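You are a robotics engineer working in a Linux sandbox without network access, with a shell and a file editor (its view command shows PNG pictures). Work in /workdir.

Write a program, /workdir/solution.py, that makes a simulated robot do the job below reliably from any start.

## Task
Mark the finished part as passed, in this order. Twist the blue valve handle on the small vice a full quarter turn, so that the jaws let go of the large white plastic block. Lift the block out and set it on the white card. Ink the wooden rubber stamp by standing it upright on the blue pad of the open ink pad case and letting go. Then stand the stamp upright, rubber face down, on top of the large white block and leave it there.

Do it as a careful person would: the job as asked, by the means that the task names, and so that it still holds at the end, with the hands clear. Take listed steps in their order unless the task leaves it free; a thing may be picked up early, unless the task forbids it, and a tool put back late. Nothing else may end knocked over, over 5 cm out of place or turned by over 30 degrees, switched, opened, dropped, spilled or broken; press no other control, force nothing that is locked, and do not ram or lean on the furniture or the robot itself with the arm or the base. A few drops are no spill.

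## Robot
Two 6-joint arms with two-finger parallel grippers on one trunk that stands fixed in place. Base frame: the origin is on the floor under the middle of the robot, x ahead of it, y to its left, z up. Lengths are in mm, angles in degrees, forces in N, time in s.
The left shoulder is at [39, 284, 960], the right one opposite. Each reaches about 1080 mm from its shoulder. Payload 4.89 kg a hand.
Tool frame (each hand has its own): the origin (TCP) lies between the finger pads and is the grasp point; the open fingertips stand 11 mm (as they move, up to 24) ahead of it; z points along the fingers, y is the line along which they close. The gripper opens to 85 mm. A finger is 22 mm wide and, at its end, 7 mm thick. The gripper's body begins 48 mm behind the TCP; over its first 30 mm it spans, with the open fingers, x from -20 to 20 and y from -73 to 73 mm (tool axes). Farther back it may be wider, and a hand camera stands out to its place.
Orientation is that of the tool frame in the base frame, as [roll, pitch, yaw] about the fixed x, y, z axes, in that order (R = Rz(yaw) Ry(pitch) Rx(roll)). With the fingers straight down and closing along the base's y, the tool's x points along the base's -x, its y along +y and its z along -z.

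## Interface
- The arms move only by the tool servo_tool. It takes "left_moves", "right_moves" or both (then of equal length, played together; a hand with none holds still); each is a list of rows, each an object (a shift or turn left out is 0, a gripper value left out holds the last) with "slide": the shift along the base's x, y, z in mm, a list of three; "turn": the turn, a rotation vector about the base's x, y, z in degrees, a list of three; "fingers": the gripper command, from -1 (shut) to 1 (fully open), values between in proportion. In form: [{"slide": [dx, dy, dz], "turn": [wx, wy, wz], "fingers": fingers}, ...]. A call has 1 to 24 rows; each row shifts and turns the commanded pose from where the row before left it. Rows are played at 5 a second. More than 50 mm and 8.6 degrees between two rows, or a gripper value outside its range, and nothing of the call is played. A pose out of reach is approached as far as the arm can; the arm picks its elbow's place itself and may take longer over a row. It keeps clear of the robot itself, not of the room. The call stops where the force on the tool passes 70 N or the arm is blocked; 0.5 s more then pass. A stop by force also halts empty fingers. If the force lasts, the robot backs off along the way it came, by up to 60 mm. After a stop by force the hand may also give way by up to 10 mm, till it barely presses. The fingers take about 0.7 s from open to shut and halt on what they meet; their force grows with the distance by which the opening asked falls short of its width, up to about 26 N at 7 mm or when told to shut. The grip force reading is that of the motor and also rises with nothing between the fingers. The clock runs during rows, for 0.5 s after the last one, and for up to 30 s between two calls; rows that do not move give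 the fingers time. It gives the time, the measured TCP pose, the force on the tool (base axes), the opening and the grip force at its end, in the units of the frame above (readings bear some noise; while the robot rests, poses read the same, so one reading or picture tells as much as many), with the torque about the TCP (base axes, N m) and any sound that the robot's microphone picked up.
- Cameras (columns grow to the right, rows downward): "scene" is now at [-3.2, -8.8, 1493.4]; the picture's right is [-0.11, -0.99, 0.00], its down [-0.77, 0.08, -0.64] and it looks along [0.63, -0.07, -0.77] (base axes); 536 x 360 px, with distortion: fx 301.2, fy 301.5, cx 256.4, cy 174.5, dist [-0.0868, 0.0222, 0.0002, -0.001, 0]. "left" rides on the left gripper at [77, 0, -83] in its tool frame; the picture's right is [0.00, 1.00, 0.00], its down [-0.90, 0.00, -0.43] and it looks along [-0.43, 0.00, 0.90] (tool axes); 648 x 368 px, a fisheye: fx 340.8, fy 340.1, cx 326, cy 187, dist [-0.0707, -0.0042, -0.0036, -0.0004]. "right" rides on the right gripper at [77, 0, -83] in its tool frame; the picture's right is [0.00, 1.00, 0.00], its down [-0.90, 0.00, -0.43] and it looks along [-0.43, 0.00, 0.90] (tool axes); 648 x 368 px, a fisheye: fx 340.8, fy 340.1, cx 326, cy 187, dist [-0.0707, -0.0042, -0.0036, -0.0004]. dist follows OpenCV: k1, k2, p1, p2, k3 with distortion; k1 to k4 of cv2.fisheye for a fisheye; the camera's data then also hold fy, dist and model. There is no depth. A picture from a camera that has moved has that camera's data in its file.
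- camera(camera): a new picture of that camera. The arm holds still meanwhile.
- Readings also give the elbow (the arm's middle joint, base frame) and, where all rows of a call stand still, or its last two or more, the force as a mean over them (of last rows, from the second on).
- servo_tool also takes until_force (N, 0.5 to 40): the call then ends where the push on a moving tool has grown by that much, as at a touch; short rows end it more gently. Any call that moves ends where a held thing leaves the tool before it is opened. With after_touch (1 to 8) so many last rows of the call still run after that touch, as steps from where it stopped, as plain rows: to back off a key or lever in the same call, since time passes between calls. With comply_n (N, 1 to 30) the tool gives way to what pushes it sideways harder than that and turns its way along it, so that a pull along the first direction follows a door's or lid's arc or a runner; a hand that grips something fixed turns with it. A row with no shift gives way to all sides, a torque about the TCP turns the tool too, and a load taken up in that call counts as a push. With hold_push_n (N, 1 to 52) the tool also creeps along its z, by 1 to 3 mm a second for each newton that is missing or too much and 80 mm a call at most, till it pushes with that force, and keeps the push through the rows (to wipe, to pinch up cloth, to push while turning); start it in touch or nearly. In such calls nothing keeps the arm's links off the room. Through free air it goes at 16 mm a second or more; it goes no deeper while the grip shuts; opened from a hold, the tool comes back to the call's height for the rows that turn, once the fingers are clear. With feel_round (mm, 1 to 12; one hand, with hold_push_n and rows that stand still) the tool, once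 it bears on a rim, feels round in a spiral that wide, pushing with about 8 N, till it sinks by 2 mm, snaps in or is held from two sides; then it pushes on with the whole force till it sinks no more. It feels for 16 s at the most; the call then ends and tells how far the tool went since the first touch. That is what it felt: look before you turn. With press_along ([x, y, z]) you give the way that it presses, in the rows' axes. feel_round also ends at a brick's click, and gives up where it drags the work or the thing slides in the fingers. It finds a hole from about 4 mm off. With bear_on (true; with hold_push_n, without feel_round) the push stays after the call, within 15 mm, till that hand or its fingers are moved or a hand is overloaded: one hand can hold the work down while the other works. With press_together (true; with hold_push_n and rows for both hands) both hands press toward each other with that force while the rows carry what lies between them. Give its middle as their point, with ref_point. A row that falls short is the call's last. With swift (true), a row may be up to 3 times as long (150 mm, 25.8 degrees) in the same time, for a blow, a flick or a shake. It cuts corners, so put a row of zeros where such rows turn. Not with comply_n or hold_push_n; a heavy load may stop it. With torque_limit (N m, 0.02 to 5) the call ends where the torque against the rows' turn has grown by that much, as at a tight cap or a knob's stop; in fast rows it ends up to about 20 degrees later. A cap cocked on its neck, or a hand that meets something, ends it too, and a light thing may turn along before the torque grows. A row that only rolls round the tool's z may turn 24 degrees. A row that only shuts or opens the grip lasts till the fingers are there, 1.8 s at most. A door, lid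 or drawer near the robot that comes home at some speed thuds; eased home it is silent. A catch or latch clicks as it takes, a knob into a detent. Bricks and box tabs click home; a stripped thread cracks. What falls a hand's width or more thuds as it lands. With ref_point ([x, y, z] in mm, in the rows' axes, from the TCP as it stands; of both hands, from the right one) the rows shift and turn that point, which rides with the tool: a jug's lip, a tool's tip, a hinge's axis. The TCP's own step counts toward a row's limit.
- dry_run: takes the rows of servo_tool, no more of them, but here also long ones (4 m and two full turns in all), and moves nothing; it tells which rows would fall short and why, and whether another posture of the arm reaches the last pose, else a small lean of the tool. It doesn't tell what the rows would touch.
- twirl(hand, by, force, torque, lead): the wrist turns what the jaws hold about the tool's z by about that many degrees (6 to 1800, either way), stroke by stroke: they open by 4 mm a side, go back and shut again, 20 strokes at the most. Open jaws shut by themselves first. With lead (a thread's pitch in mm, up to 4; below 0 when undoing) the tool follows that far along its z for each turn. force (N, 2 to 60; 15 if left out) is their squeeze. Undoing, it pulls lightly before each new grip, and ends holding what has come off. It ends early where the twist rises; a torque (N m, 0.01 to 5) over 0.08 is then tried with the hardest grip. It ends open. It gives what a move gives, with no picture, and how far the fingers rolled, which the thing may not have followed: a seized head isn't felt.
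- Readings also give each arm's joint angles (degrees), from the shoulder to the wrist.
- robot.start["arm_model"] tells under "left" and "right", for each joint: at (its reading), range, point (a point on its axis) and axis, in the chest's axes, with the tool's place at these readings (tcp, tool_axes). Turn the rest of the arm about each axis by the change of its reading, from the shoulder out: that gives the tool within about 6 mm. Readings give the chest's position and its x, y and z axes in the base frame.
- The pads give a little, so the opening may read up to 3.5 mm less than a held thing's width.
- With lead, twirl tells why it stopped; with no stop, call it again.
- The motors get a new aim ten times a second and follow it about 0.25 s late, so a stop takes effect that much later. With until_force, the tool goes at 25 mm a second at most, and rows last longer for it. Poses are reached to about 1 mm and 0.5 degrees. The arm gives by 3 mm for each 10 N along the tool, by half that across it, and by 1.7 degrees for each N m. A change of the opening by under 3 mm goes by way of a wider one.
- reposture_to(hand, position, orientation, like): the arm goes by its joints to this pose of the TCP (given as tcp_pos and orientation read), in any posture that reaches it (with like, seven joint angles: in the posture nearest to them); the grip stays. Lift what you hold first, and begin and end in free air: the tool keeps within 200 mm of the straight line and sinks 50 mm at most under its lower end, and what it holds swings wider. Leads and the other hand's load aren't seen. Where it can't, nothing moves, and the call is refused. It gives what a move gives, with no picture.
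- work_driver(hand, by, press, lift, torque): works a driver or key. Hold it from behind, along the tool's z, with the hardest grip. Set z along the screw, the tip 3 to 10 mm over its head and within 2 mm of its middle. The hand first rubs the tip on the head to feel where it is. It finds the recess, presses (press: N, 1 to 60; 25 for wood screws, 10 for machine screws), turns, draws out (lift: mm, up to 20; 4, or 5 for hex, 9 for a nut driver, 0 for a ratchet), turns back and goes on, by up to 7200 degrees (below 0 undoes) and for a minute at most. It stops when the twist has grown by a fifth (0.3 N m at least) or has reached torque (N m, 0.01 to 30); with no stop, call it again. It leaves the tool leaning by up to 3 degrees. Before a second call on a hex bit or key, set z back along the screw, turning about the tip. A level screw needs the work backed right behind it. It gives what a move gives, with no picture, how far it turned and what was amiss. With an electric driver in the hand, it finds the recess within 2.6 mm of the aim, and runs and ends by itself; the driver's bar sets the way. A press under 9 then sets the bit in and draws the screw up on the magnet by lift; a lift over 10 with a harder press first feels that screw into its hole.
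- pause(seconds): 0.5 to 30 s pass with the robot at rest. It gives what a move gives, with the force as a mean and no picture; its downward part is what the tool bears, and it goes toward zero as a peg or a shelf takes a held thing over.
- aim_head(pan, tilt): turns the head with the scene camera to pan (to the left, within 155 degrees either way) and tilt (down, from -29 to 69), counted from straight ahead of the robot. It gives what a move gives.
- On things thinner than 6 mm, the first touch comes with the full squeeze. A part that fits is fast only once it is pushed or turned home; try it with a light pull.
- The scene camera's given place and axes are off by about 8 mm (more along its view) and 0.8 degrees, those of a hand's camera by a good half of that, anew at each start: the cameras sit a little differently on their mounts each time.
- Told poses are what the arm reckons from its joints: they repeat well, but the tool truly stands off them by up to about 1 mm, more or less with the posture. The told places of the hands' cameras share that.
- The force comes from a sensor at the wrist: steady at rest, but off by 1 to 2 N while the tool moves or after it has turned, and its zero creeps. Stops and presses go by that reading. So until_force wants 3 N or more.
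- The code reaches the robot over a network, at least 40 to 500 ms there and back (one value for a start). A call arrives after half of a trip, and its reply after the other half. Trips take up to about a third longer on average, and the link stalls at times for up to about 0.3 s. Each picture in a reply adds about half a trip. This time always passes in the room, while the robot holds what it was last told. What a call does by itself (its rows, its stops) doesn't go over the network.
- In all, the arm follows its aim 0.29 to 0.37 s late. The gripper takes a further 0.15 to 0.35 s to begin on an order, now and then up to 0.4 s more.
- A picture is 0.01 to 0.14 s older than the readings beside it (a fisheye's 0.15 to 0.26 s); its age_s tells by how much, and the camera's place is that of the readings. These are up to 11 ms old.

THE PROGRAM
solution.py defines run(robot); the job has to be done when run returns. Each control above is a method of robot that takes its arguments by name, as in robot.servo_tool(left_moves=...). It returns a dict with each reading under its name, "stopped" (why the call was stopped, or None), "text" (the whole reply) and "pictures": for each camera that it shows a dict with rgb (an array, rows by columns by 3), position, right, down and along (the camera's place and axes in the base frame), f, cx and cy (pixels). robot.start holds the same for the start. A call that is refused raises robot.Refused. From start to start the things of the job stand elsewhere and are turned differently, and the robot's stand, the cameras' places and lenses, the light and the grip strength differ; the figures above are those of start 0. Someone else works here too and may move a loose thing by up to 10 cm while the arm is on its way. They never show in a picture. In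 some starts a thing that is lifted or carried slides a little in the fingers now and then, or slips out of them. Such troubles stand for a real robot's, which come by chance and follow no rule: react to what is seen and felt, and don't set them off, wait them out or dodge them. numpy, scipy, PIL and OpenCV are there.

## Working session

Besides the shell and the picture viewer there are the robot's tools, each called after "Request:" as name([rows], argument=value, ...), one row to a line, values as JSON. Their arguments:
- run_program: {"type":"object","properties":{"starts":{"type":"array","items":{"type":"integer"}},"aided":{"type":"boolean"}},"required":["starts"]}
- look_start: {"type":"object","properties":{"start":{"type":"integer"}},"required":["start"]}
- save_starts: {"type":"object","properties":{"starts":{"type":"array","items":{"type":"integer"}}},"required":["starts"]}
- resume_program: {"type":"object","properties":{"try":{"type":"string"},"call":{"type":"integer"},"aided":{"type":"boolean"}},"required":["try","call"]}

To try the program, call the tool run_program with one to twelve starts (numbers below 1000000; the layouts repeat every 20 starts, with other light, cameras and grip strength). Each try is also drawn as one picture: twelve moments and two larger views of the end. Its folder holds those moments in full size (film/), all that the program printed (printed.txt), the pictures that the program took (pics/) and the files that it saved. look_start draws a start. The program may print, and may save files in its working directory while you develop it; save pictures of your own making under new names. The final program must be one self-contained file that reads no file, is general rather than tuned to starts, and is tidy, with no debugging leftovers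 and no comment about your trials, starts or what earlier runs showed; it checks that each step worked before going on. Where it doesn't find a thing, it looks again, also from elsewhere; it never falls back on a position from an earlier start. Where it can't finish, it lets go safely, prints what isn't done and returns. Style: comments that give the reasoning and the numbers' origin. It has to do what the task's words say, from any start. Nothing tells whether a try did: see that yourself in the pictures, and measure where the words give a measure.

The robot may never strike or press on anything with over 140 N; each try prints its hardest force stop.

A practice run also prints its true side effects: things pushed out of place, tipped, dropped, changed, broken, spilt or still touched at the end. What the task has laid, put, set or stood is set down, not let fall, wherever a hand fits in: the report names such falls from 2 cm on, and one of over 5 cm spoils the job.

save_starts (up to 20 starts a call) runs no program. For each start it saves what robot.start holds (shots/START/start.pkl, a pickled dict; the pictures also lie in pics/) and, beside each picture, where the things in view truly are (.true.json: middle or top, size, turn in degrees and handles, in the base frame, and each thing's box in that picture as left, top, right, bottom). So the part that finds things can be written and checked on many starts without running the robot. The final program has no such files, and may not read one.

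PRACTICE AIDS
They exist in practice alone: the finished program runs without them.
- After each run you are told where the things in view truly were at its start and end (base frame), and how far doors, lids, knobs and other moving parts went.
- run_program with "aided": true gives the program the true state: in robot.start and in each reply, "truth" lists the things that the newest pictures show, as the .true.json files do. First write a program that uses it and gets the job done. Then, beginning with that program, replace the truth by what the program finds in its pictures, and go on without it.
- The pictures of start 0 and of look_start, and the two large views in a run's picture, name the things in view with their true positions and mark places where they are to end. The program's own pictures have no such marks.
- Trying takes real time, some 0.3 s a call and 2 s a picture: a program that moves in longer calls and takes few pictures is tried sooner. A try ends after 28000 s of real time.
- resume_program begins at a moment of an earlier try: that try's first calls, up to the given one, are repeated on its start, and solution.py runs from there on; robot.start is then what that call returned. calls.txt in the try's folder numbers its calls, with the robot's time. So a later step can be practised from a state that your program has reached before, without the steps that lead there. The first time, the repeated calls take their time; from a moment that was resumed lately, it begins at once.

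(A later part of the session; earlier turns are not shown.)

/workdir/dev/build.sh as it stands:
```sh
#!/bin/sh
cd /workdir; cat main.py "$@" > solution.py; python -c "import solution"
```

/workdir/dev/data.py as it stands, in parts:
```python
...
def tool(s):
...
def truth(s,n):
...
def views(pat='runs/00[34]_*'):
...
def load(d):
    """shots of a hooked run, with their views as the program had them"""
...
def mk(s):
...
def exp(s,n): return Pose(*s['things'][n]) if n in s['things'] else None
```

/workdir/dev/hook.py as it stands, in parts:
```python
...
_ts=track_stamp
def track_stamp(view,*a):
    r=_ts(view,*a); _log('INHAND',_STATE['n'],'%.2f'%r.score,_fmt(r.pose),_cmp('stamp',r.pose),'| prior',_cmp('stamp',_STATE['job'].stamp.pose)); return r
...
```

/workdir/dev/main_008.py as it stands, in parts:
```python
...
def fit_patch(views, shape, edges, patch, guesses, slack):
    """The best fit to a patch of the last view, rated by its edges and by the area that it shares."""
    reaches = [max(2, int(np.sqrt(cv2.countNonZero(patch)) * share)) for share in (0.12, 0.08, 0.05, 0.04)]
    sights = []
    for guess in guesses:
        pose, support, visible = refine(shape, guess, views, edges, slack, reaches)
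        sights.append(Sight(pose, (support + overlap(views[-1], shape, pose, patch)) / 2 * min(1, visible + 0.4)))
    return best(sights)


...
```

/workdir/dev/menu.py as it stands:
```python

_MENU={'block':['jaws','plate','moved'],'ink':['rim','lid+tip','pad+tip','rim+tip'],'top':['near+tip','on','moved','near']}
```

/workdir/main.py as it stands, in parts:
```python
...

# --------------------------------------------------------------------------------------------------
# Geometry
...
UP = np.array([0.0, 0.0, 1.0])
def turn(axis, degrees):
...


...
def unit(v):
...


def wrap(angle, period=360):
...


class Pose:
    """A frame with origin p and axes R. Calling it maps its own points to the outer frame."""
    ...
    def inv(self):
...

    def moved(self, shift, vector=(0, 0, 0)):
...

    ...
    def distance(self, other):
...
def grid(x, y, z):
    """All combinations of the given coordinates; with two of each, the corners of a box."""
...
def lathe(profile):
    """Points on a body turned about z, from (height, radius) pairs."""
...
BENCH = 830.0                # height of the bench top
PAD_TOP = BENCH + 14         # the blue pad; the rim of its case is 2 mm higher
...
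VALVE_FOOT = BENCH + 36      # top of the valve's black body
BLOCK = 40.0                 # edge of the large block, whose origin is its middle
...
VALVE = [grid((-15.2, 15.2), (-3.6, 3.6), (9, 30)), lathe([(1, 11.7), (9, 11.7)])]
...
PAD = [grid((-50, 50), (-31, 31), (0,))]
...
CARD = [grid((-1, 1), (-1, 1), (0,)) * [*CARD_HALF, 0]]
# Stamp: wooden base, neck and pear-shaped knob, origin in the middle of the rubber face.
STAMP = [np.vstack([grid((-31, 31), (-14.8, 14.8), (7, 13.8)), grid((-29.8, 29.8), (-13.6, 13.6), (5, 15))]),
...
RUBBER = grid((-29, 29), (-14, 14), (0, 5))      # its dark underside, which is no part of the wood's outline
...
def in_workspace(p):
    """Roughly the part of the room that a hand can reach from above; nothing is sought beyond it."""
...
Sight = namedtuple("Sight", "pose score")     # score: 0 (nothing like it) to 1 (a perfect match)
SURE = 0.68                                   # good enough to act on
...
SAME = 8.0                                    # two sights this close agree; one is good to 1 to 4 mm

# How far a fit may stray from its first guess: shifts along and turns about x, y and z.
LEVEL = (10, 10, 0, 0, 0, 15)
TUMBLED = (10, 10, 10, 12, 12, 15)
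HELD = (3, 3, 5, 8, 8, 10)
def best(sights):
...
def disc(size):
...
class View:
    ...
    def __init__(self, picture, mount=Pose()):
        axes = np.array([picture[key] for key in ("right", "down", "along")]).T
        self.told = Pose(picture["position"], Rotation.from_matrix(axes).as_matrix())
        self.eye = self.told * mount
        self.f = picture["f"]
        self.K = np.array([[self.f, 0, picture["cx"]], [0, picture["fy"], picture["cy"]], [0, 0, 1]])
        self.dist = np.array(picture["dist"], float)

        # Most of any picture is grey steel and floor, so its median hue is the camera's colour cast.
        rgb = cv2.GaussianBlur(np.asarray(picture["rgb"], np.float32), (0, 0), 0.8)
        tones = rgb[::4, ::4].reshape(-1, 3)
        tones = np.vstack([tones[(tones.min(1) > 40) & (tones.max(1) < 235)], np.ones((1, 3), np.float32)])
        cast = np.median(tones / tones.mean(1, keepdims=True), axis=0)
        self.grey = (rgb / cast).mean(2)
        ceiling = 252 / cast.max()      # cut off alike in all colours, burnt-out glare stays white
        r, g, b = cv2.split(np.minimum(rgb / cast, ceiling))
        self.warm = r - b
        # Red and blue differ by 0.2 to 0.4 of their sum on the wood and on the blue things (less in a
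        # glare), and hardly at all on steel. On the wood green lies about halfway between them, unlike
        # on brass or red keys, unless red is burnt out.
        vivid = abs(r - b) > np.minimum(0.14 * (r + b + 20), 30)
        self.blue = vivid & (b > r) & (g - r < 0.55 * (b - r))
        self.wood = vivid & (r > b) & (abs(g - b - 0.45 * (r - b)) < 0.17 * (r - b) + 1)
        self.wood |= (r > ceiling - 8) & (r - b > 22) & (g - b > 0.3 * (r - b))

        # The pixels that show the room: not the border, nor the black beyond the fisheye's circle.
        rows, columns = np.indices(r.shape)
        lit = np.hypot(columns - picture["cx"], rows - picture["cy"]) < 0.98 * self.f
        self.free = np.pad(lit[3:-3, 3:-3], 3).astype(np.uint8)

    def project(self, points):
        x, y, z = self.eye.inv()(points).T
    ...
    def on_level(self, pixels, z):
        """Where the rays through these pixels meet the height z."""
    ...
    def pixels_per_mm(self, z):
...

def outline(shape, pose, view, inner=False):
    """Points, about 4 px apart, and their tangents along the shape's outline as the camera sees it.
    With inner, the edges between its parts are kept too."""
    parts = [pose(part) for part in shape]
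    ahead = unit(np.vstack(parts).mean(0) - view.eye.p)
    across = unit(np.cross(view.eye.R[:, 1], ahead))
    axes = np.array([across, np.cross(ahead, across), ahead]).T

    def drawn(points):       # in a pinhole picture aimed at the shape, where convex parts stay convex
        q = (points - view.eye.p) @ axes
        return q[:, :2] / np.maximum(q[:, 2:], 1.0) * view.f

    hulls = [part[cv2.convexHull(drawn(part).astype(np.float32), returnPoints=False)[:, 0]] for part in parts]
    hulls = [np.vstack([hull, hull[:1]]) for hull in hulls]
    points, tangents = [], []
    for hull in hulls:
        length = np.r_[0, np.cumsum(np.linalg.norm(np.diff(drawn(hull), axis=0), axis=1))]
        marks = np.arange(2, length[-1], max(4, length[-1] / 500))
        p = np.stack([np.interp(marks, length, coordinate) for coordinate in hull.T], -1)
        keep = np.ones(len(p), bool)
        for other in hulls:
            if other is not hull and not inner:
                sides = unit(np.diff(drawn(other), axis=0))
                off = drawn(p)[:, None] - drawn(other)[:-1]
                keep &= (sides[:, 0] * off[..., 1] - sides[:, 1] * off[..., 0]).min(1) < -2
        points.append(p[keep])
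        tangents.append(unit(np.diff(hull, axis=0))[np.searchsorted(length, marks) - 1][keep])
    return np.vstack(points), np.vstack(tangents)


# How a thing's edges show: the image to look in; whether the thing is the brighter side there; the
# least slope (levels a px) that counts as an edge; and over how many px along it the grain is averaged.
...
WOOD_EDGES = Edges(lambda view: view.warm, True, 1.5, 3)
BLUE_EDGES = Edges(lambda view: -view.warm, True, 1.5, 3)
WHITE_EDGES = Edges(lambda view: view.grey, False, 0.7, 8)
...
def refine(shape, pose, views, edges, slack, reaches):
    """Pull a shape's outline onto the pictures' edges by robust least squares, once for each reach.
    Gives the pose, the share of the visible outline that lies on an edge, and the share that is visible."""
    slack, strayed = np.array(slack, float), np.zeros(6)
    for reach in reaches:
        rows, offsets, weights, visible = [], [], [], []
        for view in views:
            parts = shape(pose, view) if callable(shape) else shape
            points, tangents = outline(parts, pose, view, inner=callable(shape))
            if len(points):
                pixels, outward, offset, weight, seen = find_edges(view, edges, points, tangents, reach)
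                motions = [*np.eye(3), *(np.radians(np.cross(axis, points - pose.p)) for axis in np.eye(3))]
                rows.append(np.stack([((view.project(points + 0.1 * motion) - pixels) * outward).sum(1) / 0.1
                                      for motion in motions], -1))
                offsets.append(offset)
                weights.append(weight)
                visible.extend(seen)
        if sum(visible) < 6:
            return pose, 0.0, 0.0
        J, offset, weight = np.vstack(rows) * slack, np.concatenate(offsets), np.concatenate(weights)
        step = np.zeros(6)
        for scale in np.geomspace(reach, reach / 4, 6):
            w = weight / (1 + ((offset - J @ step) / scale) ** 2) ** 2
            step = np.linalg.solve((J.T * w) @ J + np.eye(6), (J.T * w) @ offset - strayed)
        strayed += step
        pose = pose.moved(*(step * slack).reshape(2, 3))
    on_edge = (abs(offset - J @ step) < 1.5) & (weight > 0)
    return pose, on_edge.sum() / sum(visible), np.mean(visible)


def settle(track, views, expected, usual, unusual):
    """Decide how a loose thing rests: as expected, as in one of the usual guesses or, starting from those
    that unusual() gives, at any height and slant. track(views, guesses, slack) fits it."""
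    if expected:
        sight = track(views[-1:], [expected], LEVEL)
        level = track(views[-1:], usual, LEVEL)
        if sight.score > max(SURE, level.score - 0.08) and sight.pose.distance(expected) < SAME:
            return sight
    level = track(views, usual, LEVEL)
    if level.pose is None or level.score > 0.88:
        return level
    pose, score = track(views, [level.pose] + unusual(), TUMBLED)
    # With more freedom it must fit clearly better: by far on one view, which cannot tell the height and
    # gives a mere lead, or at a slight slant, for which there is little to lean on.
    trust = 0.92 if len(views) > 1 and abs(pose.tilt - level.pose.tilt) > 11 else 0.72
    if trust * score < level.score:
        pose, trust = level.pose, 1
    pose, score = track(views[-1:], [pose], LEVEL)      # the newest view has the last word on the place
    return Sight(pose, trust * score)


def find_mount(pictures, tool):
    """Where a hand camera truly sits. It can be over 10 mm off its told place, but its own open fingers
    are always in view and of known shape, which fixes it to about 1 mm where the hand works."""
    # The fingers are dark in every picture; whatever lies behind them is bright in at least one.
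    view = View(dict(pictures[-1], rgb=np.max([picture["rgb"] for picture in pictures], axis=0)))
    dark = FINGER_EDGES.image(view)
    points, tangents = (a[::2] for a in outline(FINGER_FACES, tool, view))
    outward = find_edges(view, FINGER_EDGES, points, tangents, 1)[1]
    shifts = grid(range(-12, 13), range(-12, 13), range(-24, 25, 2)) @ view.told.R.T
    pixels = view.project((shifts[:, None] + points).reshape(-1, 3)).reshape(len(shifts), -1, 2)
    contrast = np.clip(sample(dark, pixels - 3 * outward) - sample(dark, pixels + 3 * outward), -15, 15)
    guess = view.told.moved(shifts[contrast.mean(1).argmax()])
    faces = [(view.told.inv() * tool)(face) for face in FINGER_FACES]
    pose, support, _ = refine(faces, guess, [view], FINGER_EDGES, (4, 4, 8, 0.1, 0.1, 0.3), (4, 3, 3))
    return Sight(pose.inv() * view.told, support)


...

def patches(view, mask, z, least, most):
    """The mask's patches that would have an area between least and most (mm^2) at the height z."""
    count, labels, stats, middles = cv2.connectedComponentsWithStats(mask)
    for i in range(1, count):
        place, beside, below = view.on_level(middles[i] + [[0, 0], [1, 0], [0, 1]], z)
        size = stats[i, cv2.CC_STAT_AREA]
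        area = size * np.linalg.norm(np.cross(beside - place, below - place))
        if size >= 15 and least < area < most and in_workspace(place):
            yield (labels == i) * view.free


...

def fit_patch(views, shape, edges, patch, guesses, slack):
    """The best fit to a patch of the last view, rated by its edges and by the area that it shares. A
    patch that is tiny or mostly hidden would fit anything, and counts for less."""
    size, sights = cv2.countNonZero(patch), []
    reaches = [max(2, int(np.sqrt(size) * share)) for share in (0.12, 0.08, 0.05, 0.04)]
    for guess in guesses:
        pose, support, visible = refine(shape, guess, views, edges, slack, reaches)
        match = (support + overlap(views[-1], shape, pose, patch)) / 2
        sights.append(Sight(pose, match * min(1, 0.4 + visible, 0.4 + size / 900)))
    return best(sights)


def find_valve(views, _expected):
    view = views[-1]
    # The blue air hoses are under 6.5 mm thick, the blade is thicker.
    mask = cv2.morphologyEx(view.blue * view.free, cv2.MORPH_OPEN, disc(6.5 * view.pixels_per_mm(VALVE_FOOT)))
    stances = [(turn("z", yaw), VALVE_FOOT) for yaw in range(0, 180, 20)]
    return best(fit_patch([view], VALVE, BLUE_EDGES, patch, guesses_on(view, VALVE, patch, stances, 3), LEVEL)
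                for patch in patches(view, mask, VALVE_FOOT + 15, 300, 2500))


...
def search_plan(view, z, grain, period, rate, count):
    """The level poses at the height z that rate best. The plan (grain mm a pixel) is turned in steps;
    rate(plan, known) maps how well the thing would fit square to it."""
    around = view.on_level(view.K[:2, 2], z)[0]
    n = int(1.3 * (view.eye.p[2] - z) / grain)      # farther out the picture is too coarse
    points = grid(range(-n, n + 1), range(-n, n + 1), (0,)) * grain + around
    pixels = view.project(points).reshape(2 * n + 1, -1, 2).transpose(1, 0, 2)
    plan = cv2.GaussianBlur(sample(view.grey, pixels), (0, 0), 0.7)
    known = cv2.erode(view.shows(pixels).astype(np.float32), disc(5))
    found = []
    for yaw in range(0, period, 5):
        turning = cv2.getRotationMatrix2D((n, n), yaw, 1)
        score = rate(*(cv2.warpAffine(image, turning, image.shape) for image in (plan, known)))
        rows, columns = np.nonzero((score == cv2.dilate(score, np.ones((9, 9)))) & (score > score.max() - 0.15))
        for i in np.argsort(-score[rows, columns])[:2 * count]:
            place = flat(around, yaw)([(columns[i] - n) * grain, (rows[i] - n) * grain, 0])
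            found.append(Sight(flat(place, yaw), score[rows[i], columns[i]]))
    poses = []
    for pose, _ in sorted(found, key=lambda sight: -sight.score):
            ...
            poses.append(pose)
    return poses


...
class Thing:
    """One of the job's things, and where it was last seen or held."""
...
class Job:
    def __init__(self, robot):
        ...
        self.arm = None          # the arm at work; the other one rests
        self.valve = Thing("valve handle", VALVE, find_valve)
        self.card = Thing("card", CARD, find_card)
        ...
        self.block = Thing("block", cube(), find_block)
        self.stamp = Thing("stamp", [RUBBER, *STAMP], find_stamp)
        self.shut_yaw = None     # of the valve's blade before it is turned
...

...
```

View /workdir/dev/m2.png

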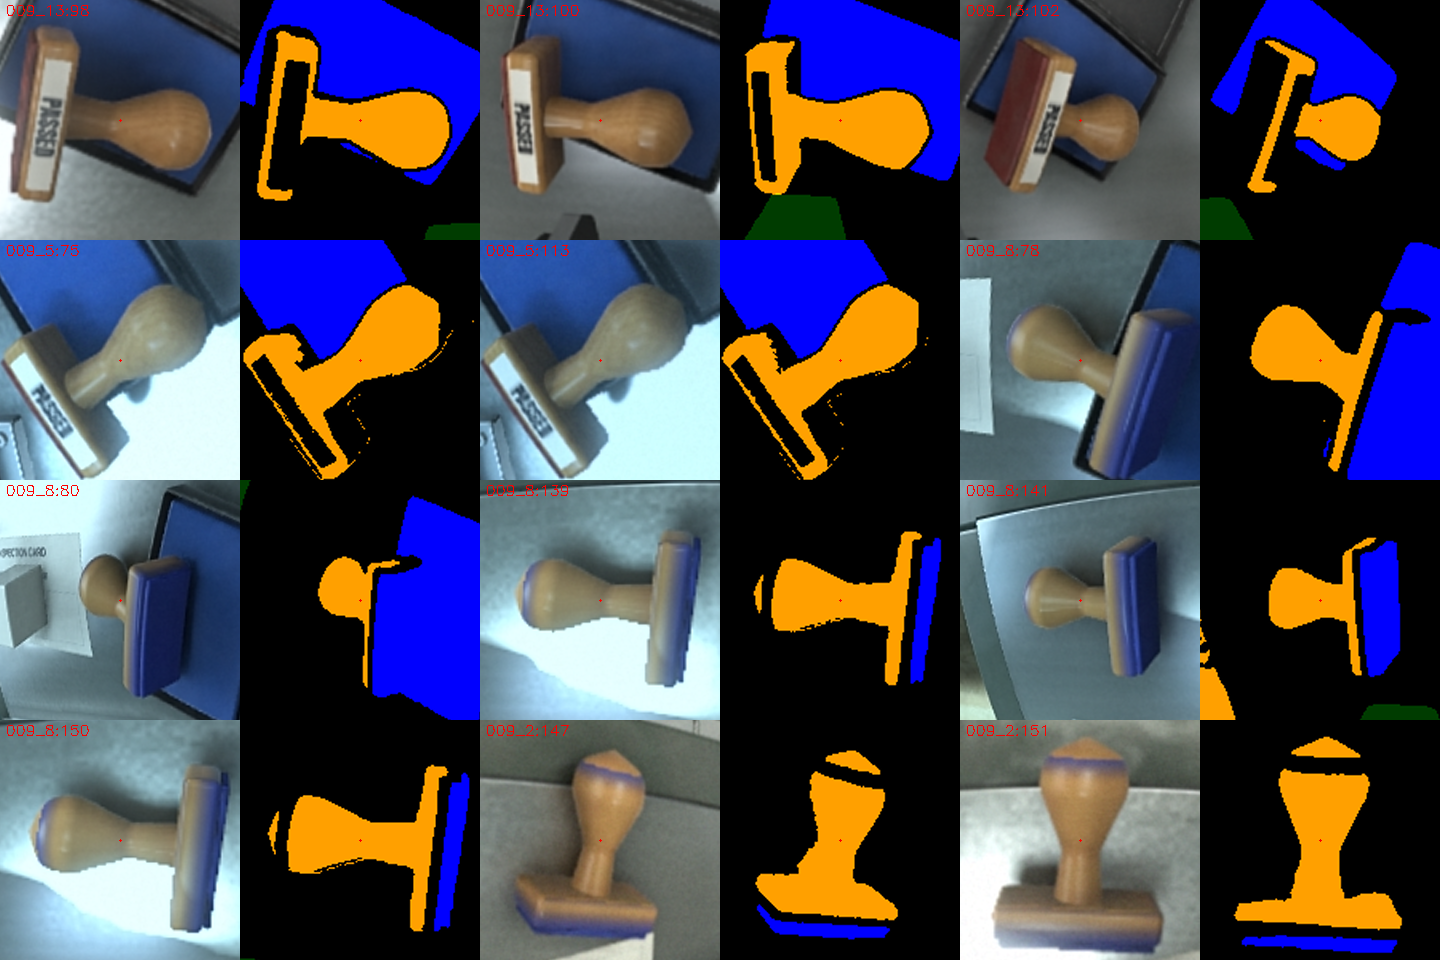

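View /workdir/dev/m.png

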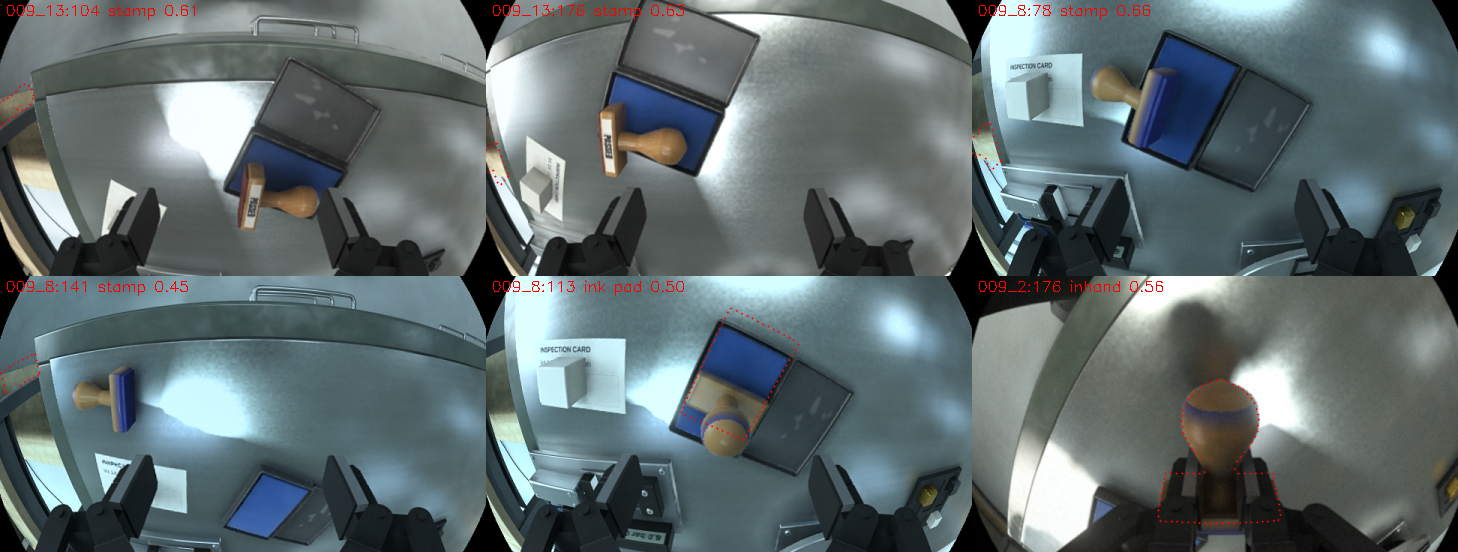

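```bash
cd /workdir && cp main.py dev/main_009.py && python - <<'E'
s=open('main.py').read()
def rep(a,b):
    global s
    assert s.count(a)==1,(s.count(a),a)
    s=s.replace(a,b)
def between(a,b,new):
    global s
    i=s.index(a); j=s.index(b,i) if b else len(s)
    s=s[:i]+new+s[j:]
between('# Stamp: wooden base','KNOB =','''# Stamp, with its origin in the middle of the rubber face. Its foot is of no one colour: red rubber, wood,
# a white label and blue ink. Above that come the wooden top of the base, the neck and the pear-shaped knob.
STAMP_FOOT = [np.vstack([grid((-29, 29), (-14, 14), (0,)), grid((-31, 31), (-14.8, 14.8), (7, 11.5))])]
STAMP = [np.vstack([grid((-31, 31), (-14.8, 14.8), (11.5, 13.8)), grid((-29.8, 29.8), (-13.6, 13.6), (15,))]),
         lathe([(15, 7.8), (38, 7)]),
         lathe([(38, 7), (53, 14.1), (58, 15.7), (62, 15.9), (67.7, 14.3), (73.4, 9.7), (79, 1)])]
''')
rep('''        self.free = np.pad(lit[3:-3, 3:-3], 3).astype(np.uint8)
''','''        self.free = np.pad(lit[3:-3, 3:-3], 3).astype(np.uint8)
        self.border = self.free - cv2.erode(self.free, disc(5))
''')
rep('''def outline(shape, pose, view, inner=False):
    """Points, about 4 px apart, and their tangents along the shape's outline as the camera sees it.
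    With inner, the edges between its parts are kept too."""
    parts = [pose(part) for part in shape]
''','''def outline(shape, pose, view, inner=False, foot=()):
    """Points, about 4 px apart, and their tangents along the shape's outline as the camera sees it, except
    where it borders on its foot. With inner, the edges between its parts are kept too."""
    parts = [pose(part) for part in (*shape, *foot)]
''')
rep('''    for hull in hulls:
        length''','''    for hull in hulls[:len(shape)]:
        length''')
between("# How a thing's edges show",'BLUE_EDGES','''# How a thing's edges show: the image to look in; whether the thing is the brighter side there; the least
# slope (levels a px) that counts as an edge; over how many px along it the grain is averaged; and the parts
# below the thing's shape, if any, that may or may not share its colour.
Edges = namedtuple("Edges", "image signed floor smooth foot", defaults=[()])
WOOD_EDGES = Edges(lambda view: view.warm, True, 1.5, 3, STAMP_FOOT)
''')
rep('inner=callable(shape))','callable(shape), edges.foot)')
between('def patches','def fit_patch','''def patches(view, mask, z, least, most, gap=0):
    """The mask's patches that lie wholly in the picture and would have an area between least and most
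    (mm^2) at the height z. Pieces less than the gap apart count as one."""
    count, labels = cv2.connectedComponents(cv2.dilate(mask, disc(gap * view.pixels_per_mm(z))))
    for patch in ((labels == i) * mask * view.free for i in range(1, count)):
        place, beside, below = view.on_level(middle_of(patch) + [[0, 0], [1, 0], [0, 1]], z)
        area = cv2.countNonZero(patch) * np.linalg.norm(np.cross(beside - place, below - place))
        if least < area < most and in_workspace(place) and not (patch & view.border).any():
            yield patch


def middle_of(mask):
    moments = cv2.moments(mask, True)
    return np.array([moments["m10"], moments["m01"]]) / max(moments["m00"], 1)


def compare(view, shape, edges, pose, patch):
    """The pixels that should have the shape's colour, and those that do, leaving out its foot."""
    cover, foot = view.cover(shape, pose) & view.free, view.cover(edges.foot, pose)
    if pose.inv()(view.eye.p)[2] > shape[0][:, 2].min():      # seen from above, the foot is behind the shape
        foot &= ~cover
    return cover & ~foot, patch & ~foot


def overlap(a, b):
    return cv2.countNonZero(a & b) / max(cv2.countNonZero(a | b), 1)


def guesses_on(view, shape, edges, patch, stances, count):
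    """Of the stances (axes, height), each centred on the patch, those that cover it best."""
    def centred(pose):
        should, does = view.on_level([*map(middle_of, compare(view, shape, edges, pose, patch))], pose(bulk)[2])
        return pose.moved(np.clip(does - should, -30, 30))

    def misfit(pose):
        return -overlap(*compare(view, shape, edges, pose, patch))

    bulk, middle = np.mean([part.mean(0) for part in shape], axis=0), middle_of(patch)
    guesses = [Pose(view.on_level(middle, z + R[2] @ bulk)[0] - R @ bulk, R) for R, z in stances]
    for keep in (3 * count, count):
        guesses = sorted(map(centred, guesses), key=misfit)[:keep]
    return guesses


''')
rep('overlap(views[-1], shape, pose, patch)','overlap(*compare(views[-1], shape, edges, pose, patch))')
between('def find_valve','# ------','''def find_blue(view, shape, z, candidates):
    stances = [(turn("z", yaw), z) for yaw in range(0, 180, 12)]
    return best(fit_patch(shape, BLUE_EDGES, patch, [view], guesses_on(view, shape, BLUE_EDGES, patch, stances, 3))
                for patch in candidates)


def find_valve(views, _expected):
    view = views[-1]
    # The blue air hoses are under 6.5 mm thick, the blade is thicker.
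    mask = cv2.morphologyEx(view.blue * view.free, cv2.MORPH_OPEN, disc(6.5 * view.pixels_per_mm(VALVE_FOOT)))
    return find_blue(view, VALVE, VALVE_FOOT, patches(view, mask, VALVE_FOOT + 15, 300, 2500))


def find_pad(views, _expected):
    view = views[-1]
    mask = cv2.morphologyEx(view.blue * view.free, cv2.MORPH_OPEN, disc(5))
    return find_blue(view, PAD, PAD_TOP, patches(view, mask, PAD_TOP, 1500, 9000, gap=50))      # the stamp may cut it


def wood_mask(view, z):
    """The wood at about the height z. Once inked, the knob wears a 5 mm blue ring, which is bridged here."""
    mask = cv2.morphologyEx(view.wood * view.free, cv2.MORPH_OPEN, disc(3))
    return cv2.morphologyEx(mask, cv2.MORPH_CLOSE, disc(10 * view.pixels_per_mm(z)))


def find_stamp(views, expected):
    """The stamp, standing on the bench, pad or block, or fallen over."""
    upright = [(turn("z", yaw), z) for yaw in range(0, 180, 20) for z in (BENCH, PAD_TOP, BENCH + BLOCK)]
    # It lies on its knob and a long side of its base, either or both perhaps up on the pad, or on a short side.
    rests = [("x", 89, 15), ("x", 75, 15), ("x", 90, 30), ("x", 105, 31), ("y", 108, 35)]
    lying = [(turn("z", yaw) @ turn(axis, tilt), BENCH + z) for yaw in range(0, 360, 20) for axis, tilt, z in rests]
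    view, sights = views[-1], []
    for patch in patches(view, wood_mask(view, BENCH + 50), BENCH + 30, 600, 9000):
        guesses = [guess for stances in (upright, lying)
                   for guess in guesses_on(view, STAMP, WOOD_EDGES, patch, stances, 7)]
        sights.append(settle(partial(fit_patch, STAMP, WOOD_EDGES, patch), views, expected, guesses))
    return best(sights)


def track_stamp(view, guess):
    """The stamp in the fingers, close to where it is thought to be."""
    patch = wood_mask(view, guess.p[2]) & cv2.dilate(view.cover(STAMP, guess), disc(61)) & view.free
    return fit_patch(STAMP, WOOD_EDGES, patch, [view], [guess], HELD)


''')
rep('def fit_patch(views, shape, edges, patch, guesses, slack):','def fit_patch(shape, edges, patch, views, guesses, slack=LEVEL):')
between('def settle','def find_mount','''def settle(track, views, expected, guesses, more_guesses=list):
    """Decide how a loose thing rests: as expected, as in one of the guesses, or at some other height and
    slant, for which more_guesses() may help. track(views, guesses, slack) fits it."""
    if expected:
        sight = track(views[-1:], [expected], LEVEL)
        rival = track(views[-1:], guesses, LEVEL)
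        if sight.score > max(SURE, rival.score - 0.08) and sight.pose.distance(expected) < SAME:
            return sight
    level = track(views, guesses, LEVEL)
    if level.pose is None or level.score > 0.88:
        return level
    pose, score = track(views, [level.pose, *guesses, *more_guesses()], TUMBLED)
    # With more freedom it must fit clearly better: by far on one view, which cannot tell the height and so
    # gives a mere lead, or if it differs so slightly that there would be nothing for the thing to rest on.
    differs = abs(pose.tilt - level.pose.tilt) > 11 or abs(pose.p[2] - level.pose.p[2]) > 6
    trust = 0.92 if len(views) > 1 and differs else 0.72
    if trust * score < level.score:
        pose, trust = level.pose, 1
    pose, score = track(views[-1:], [pose], LEVEL)      # the newest view has the last word on the place
    return Sight(pose, trust * score)


''')
rep('Thing("stamp", [RUBBER, *STAMP], find_stamp)','Thing("stamp", STAMP_FOOT + STAMP, find_stamp)')
open('main.py','w').write(s)
E
cat > dev/evs.py <<'E'
from data import *
import sys,time
t0=time.time();N=0;A=[];H=[];F=[]
for d in sorted(glob.glob('runs/'+sys.argv[1]+'*')):
    S=load(d); o=[]
    for i,s in enumerate(S):
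        t=s['truth'] and truth(s,'stamp')
        if s['tag'] not in('stamp','inhand') or not t or ('009_start13' in d and s['n']>160): continue
        if s['tag']=='stamp':
            if tool(s).p[2]>1060 or np.linalg.norm((tool(s).p-t['centre'])[:2])>140: continue
            prev=[x for x in S[i-1:i] if x['tag']=='stamp' and s.get('nviews',1)>1 and np.linalg.norm((tool(x).p-t['centre'])[:2])<140]
            r=find_stamp([mk(x) for x in prev+[s]],None); L=F if t['tilt']>30 else A; k='sS'[len(prev)]
        else: r=track_stamp(mk(s),exp(s,'stamp')); L=H; k='i'
        N+=1
        if r.pose is None: o.append(f"{k}NONE@{s['n']}"); continue
        e=np.linalg.norm(r.pose([0,0,39])-t['centre']); dt=abs(r.pose.tilt-t['tilt']); dy=abs(wrap(r.pose.yaw-t['yaw'],180)); L.append((r.score,e,dt,dy))
        o.append(k+'L'*(L is F)+'%d'%(100*r.score)+('(@%d %.0fmm t%.0f y%.0f)'%(s['n'],e,dt,dy) if e>3.5 or dt>4.5 or dy>5 or r.score<.65 else ''))
    print(d[5:].replace('start',''),*o,flush=True)
for L in (A,F,H): L and print(np.mean(L,0),np.min(L,0)[:1],np.max(L,0)[1:])
print((time.time()-t0)/N)
E
(OMP_NUM_THREADS=1 python dev/evs.py '00[568]' > dev/o_stamp.txt & OMP_NUM_THREADS=1 python dev/evs.py 009; wait; cat dev/o_stamp.txt)
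```

```text
009_12 s98 s98 s89(@95 3mm t3 y10) S92 s92 i73 s81(@118 1mm t0 y13) s85 i72 s75(@144 1mm t0 y24)
009_13 s91 s91 sL75 SL84 sL84 SL87 SL80 sL75 SL84 sL85 SL89 SL81
009_2 s97 s97 sL87(@99 3mm t9 y4) SL88(@101 3mm t6 y2) sL85(@105 3mm t9 y4) i79 s88 s89 sNONE@143 SL81 SL80 sL85(@151 5mm t16 y0) sL80(@165 7mm t19 y85) SL80 i65 sL80(@184 7mm t19 y85) i84(@195 2mm t6 y0) s89 s86(@213 1mm t0 y9) i63(@224 1mm t2 y1) s80(@231 1mm t0 y8)
009_5 s96(@58 0mm t0 y5) s95(@59 0mm t0 y6) sL88 SL76 sL83 SL77 SL85 sL85 SL73 sL89 i83(@130 3mm t7 y1) s92 s90(@144 1mm t0 y6) i55(@159 1mm t1 y1) s78(@166 1mm t0 y7)
009_7 s97 s97 s96 S95(@96 4mm t0 y1) s98 i72 s82 s83 i76 s84(@145 32mm t0 y0)
009_8 s97 s97 sL75 sL79 SL68 sL71(@88 4mm t1 y90) sL85 SL70(@94 1mm t1 y89) i65(@105 2mm t1 y76) s88 s86 sL27(@137 594mm t5 y33) SL78 sL86 SL83 sL77 sL82 sL76 sL82 i81 s77(@181 1mm t0 y11) s81(@188 17mm t0 y2) i71 s82
[0.9  2.45 0.24 4.38] [0.75] [32.08  3.   23.58]
[ 0.8  16.43  2.7   9.92] [0.27] [594.03  19.    89.54]
[0.73 1.54 2.41 6.55] [0.55] [ 3.43  6.54 76.06]
0.6413953926252283
005_8 S97 i75 s84(@79 0mm t0 y8) s81(@87 0mm t0 y9) i69 s87(@106 31mm t0 y5)
006_20 S89(@56 0mm t0 y13) i84 s88 s90 i75 s84
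006_21 s95(@58 0mm t0 y10) i76 s81(@75 0mm t0 y7) s83(@81 0mm t0 y9) i76 s80(@98 1mm t0 y8)
006_22 S93 i79 s83(@85 0mm t0 y14) s82(@93 0mm t0 y14) i66 s81
006_23 s97 i76 s90(@73 1mm t0 y9) s91(@79 1mm t0 y8) i74 s82
006_24 S96(@56 1mm t0 y6) i69 s85(@73 17mm t0 y11) s81(@79 17mm t0 y7) i72 s83(@97 31mm t0 y3)
006_25 S98 i75 s84(@77 0mm t0 y10) s86(@107 1mm t0 y8) i56(@118 2mm t1 y2) s83
006_27 S97(@56 1mm t0 y6) i78 s81(@73 2mm t0 y8) s81 i79 s81(@96 2mm t0 y6)
006_6 s97 S97 i78 s94 s91 i76 s83(@101 2mm t0 y7)
008_26 s98 i74 s92 s93 i73 s81(@99 2mm t0 y6)
008_28 s96(@59 0mm t0 y5) i73 s85 s81 i72 s84
008_29 s95(@56 1mm t0 y10) i73 s86 s87 i73 s76(@97 31mm t0 y16)
008_31 s94(@56 1mm t0 y6) s94 S93 i79 s93 s93 i78 s79(@113 32mm t0 y23)
008_33 s96 i79 s88(@73 0mm t0 y9) s89(@79 0mm t0 y8) sL75 SL78 SL78(@102 393mm t1 y31) sL74 SL81(@109 391mm t1 y51) i83 s85 s82(@156 0mm t0 y14) i79 s88(@173 0mm t0 y10) s85(@180 0mm t0 y15) i67 s80(@198 1mm t0 y10)
008_35 s98 i75 s89 s86(@87 2mm t0 y11) i75 s83
[0.88 3.08 0.   6.15] [0.77] [32.31  0.   22.57]
[  0.78 157.77   0.4   17.03] [0.74] [393.25   1.    50.8 ]
[0.75 1.21 0.89 0.6 ] [0.57] [2.35 2.25 1.92]
0.4499871524480673
```

```bash
cd /workdir && python - <<'E'
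s=open('main.py').read()
def rep(a,b):
    global s
    assert s.count(a)==1,(s.count(a),a)
    s=s.replace(a,b)
rep('''def outline(shape, pose, view, inner=False, foot=()):
    """Points, about 4 px apart, and their tangents along the shape's outline as the camera sees it, except
    where it borders on its foot. With inner, the edges between its parts are kept too."""
    parts = [pose(part) for part in (*shape, *foot)]
''','''def seen_from_below(shape, pose, view):
    return pose.inv()(view.eye.p)[2] < shape[0][:, 2].min()


def outline(shape, pose, view, inner=False, foot=()):
    """Points, about 4 px apart, and their tangents along the shape's outline as the camera sees it, less
    what its foot hides. With inner, the edges between its parts are kept too."""
    parts = [pose(part) for part in (shape + foot if foot and seen_from_below(shape, pose, view) else shape)]
''')
rep('''    if pose.inv()(view.eye.p)[2] > shape[0][:, 2].min():      # seen from above, the foot is behind the shape
''','''    if not seen_from_below(shape, pose, view):
''')
rep('''        if least < area < most and in_workspace(place) and not (patch & view.border).any():''','''        near = np.linalg.norm((place - view.eye.p)[:2]) < VIEW_SLOPE * (view.eye.p[2] - z)
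        if least < area < most and near and in_workspace(place) and not (patch & view.border).any():''')
rep('''    n = int(1.3 * (view.eye.p[2] - z) / grain)      # farther out the picture is too coarse''','''    n = int(VIEW_SLOPE * (view.eye.p[2] - z) / grain)''')
rep('''
# How far a fit may stray''','''VIEW_SLOPE = 1.3                              # farther aside than this times its height, a camera sees too little

# How far a fit may stray''')
rep('''. A
    patch that is tiny or mostly hidden would fit anything, and counts for less."""
    size, sights = cv2.countNonZero(patch), []
    reaches = [max(2, int(np.sqrt(size) * share)) for share in (0.12, 0.08, 0.05, 0.04)]
''','''."""
    reaches = [max(2, int(np.sqrt(cv2.countNonZero(patch)) * share)) for share in (0.12, 0.08, 0.05, 0.04)]
    sights = []
''')
rep('min(1, 0.4 + visible, 0.4 + size / 900)','min(1, 0.4 + visible)')
open('main.py','w').write(s)
E
(OMP_NUM_THREADS=1 python dev/evs.py '00[568]' > dev/o_stamp.txt & OMP_NUM_THREADS=1 python dev/evs.py 009; wait; cat dev/o_stamp.txt); python - <<'E'
import sys; sys.path.insert(0,'/workdir/dev')
from data import *
for s in load('/workdir/runs/009_start2'):
    if s['n'] in (151,165): print(truth(s,'stamp'))
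E
```

```text
009_12 s96 s96 s82 S85 s82 i90 s91 s90 i88 s88
009_13 s90 s89 sL75 SL75 sL84 SL82(@107 4mm t11 y20) SL80 sL75 SL74 sL85 SL82(@145 5mm t11 y20) SL81
009_2 s97 s95 sL87(@99 3mm t9 y4) SL73(@101 3mm t6 y3) sL85(@105 3mm t9 y4) i82(@115 6mm t2 y2) s93 s92 sNONE@143 SL70 SL76 sL83 sL76(@165 7mm t19 y85) SL83 i48(@176 1mm t3 y1) sL80(@184 7mm t19 y85) i69(@195 13mm t17 y1) s89 s86 i80 s84
009_5 s93 s93 sL69(@73 5mm t16 y6) SL71 sL68(@79 18mm t2 y0) SL73 SL84 sL70(@111 10mm t14 y2) SL73 sL80 i80(@130 4mm t2 y1) s91 s91 i76 s90
009_7 s98 s98 s90 S92(@96 4mm t0 y1) s91 i83 s88 s86 i86 s87
009_8 s98 s98 sL75 sL77 SL68 sL71(@88 4mm t1 y90) sL82 SL70(@94 1mm t1 y89) i58(@105 5mm t0 y89) s88 s93 sNONE@137 SL78 sL79 SL71 sL71(@150 7mm t19 y83) sL75 sL76 sL72 i74(@174 10mm t7 y0) s86 s87 i86 s82
[0.91 1.16 0.24 0.56] [0.82] [4.23 3.   1.5 ]
[ 0.77  3.04  3.97 12.71] [0.68] [17.86 19.   89.54]
[0.77 3.78 3.42 7.44] [0.49] [13.09 17.33 89.  ]
0.5415651953738668
005_8 S95 i83 s89 s89 i85 s85
006_20 S78 i84(@66 3mm t6 y0) s88 s89 i86 s85
006_21 s96 i92 s92 s92 i92 s88
006_22 S94 i83(@78 1mm t5 y0) s91 s89 i77 s84
006_23 s96 i83 s86 s87 i85 s88
006_24 S97 i87 s89 s90 i85 s90
006_25 S96 i85 s88 s88 i79 s86
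006_27 S96 i93 s92 s92 i89 s85
006_6 s96 S93 i95 s95 s93 i91 s92
008_26 s96 i87 s94 s91 i90 s89
008_28 s94 i87 s88 s86 i88 s89
008_29 s97 i80(@66 2mm t5 y1) s91 s93 i90 s80
008_31 s88 s94 S89 i84 s93 s93 i89 s89
008_33 s90 i85 s92 s88 sL75 SL69 SL69 sL73(@107 5mm t16 y6) SL66 i68(@120 13mm t12 y0) s92 s91 i91 s92 s91 i90 s91
008_35 s98 i91 s86 s85 i90 s89
[0.91 0.9  0.   0.44] [0.78] [2.74 0.   1.53]
[0.71 2.83 3.2  1.67] [0.67] [ 5.21 16.    5.81]
[0.87 1.89 2.34 0.29] [0.69] [13.43 11.57  0.95]
0.3776275171683385
{'name': 'rubber stamp', 'centre': [455.0, -181.0, 846.0], 'size': [62.0, 32.0, 78.0], 'yaw': -93.0, 'tilt': 89, 'foot_top_z': [829.0, 862.0], 'handles': [[433.0, -180.0, 846.0]]}
{'name': 'rubber stamp', 'centre': [469.0, -239.0, 846.0], 'size': [62.0, 32.0, 78.0], 'yaw': -94.0, 'tilt': 89, 'foot_top_z': [829.0, 862.0], 'handles': [[447.0, -238.0, 846.0]]}
```

```bash
cd /workdir && python - <<'E'
s=open('main.py').read()
def rep(a,b):
    global s
    assert s.count(a)==1,(s.count(a),a)
    s=s.replace(a,b)
rep('''def seen_from_below(shape, pose, view):
    return pose.inv()(view.eye.p)[2] < shape[0][:, 2].min()


def outline(shape, pose, view, inner=False, foot=()):
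    """Points, about 4 px apart, and their tangents along the shape's outline as the camera sees it, less
    what its foot hides. With inner, the edges between its parts are kept too."""
    parts = [pose(part) for part in (shape + foot if foot and seen_from_below(shape, pose, view) else shape)]
''','''def elevation(shape, pose, view):
    """At what angle above the shape's own ground plane the camera stands."""
    return np.degrees(np.arcsin(unit(pose.inv()(view.eye.p) - shape[0][:, 2].min() * UP)[2]))


def outline(shape, pose, view, inner=False, foot=()):
    """Points, about 4 px apart, and their tangents along the shape's outline as the camera sees it. With
    inner, the edges between its parts are kept too. Where it borders on its foot it has no sure edge,
    unless it is seen so steeply that the foot is a mere line."""
    parts = [pose(part) for part in (shape + foot if foot and elevation(shape, pose, view) < 45 else shape)]
''')
rep('''    if not seen_from_below(shape, pose, view):
''','''    if elevation(shape, pose, view) > 0:      # the shape is in front of its foot
''')
open('main.py','w').write(s)
E
cat > dev/evb.py <<'E'
from data import *
F={'valve handle':(find_valve,'valve',15),'ink pad':(find_pad,'pad',0)}
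for d in sorted(glob.glob('runs/'+sys.argv[1]+'*')):
    o=[]
    for s in load(d):
        if s['tag'] not in F or s['truth'] is None or s['n']>240: continue
        f,n,z=F[s['tag']]; t=truth(s,n); r=f([mk(s)],None)
        e=np.linalg.norm(r.pose([0,0,z])-t.get('top',t.get('centre'))) if r.pose and t else 0 if not r.pose else 999
        o.append(n[0]+'%d'%(100*r.score)+('(@%d %.0fmm)'%(s['n'],e) if e>5 else ''))
    print(d[5:].replace('start',''),*o,end=' | ')
E
(OMP_NUM_THREADS=1 python dev/evb.py '00[5689]' > dev/o_stamp.txt & OMP_NUM_THREADS=1 python dev/evs.py 009; python dev/evs.py 008_start33; wait; cat dev/o_stamp.txt)
```

```text
009_12 s96 s96 s82 S85 s82 i90 s91 s90 i88 s88
009_13 s90 s89 sL75 SL84 sL84 SL87 SL80 sL75 SL84 sL85 SL89 SL81
009_2 s97 s95 sL87(@99 3mm t9 y4) SL88(@101 3mm t6 y2) sL85(@105 3mm t9 y4) i79 s93 s92 sNONE@143 SL81 SL80 sL85(@151 5mm t16 y0) sL80(@165 7mm t19 y85) SL80 i50(@176 2mm t2 y1) sL80(@184 7mm t19 y85) i84(@195 2mm t6 y0) s89 s86 i80 s84
009_5 s93 s93 sL88 SL76 sL83 SL77 SL85 sL85 SL73 sL89 i83(@130 3mm t7 y1) s91 s91 i76 s90
009_7 s98 s98 s90 S92(@96 4mm t0 y1) s91 i83 s88 s86 i86 s87
009_8 s98 s98 sL75 sL79 SL68 sL71(@88 4mm t1 y90) sL85 SL70(@94 1mm t1 y89) i65(@105 2mm t1 y76) s88 s93 sNONE@137 SL78 sL86 SL83 sL77 sL82 sL76 sL82 i81 s86 s87 i86 s82
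[0.91 1.16 0.24 0.56] [0.82] [4.23 3.   1.5 ]
[0.81 1.99 2.65 9.34] [0.68] [ 7.37 19.   89.54]
[0.8  1.71 2.78 6.35] [0.51] [ 3.43  6.54 76.06]
0.5278309557748877
008_33 s90 i85 s92 s88 sL75 SL78 SL77 sL74 SL75 i83 s92 s91 i91 s92 s91 i90 s91
[0.91 0.7  0.   0.49] [0.88] [1.2  0.   1.04]
[0.76 1.4  0.   0.96] [0.74] [2.08 0.   1.31]
[0.88 1.3  2.29 0.45] [0.84] [1.62 4.45 0.96]
0.4297516065485337
005_8 v0 v95 v88 v96 p0 p97 p89 p74 p92 | 006_20 v0 v93 v97 p97 p89 p87 p92 | 006_21 v0 v34(@5 54mm) v91 v97 p98 p87 p0 p84 | 006_22 v90 v94 v96 p97 p97 p89 p93 | 006_23 v0 v81 v96 p98 p89 p89 p93 | 006_24 v93 v93 v95 p97 p89 p97 p85 | 006_25 v0 v85 v96 p96 p97 p89 p96 | 006_27 v88 v86 v90 p97 p99 p0 p96 | 006_6 v0 v94 v87 v94 p97 p98 p88 p95 | 008_26 v0 v94 v95 v95 p97 p89 p97 p95 | 008_28 v0 v95 v86 v96 p0 p98 p94 p93 p96 | 008_29 v0 v92 v96 p97 p89 p97 p90 | 008_31 v94(@3 6mm) v89 v96 p98 p88 p97 p88 p94 | 008_33 v94 v93 v94 p98 p90 p89 p91 p89 p87 p86 p98 p88 | 008_35 v0 v0 v0 v0 v94 v88 v96 p97 p97 p95 p95 | 009_12 v0 v93 v95 p97 p98 p97 p98 p87 | 009_13 v92(@3 11mm) v85 v87 v96 p97 p89 p69 p79 p76 | 009_2 v92(@3 6mm) v93 v97 p97 p97 p95 p94 p98 p95 p95 | 009_5 v0 v91 v96 p95 p85 p94 p89 | 009_7 v91 v89 v96 p96 p88 p94 p97 p84 | 009_8 v0 v0 v93 v94 v96 p0 p97 p88 p85 p85 p79 p91 p89 p97 | 
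```

```bash
cd /workdir && sed -i 's/^def track_stamp(view,\*a):/def track_stamp(view,*a):/' dev/hook.py && echo "
_MENU={'block':['rim','lid','near'],'ink':['lid+tip','pad+tip','rim+tip','lid'],'top':['near+tip','on','on+tip','near','plate+tip'],'grasp':['moved']}" > dev/menu.py; dev/build.sh dev/hook.py dev/menu.py dev/stage.py
```

```text
(no output)
```

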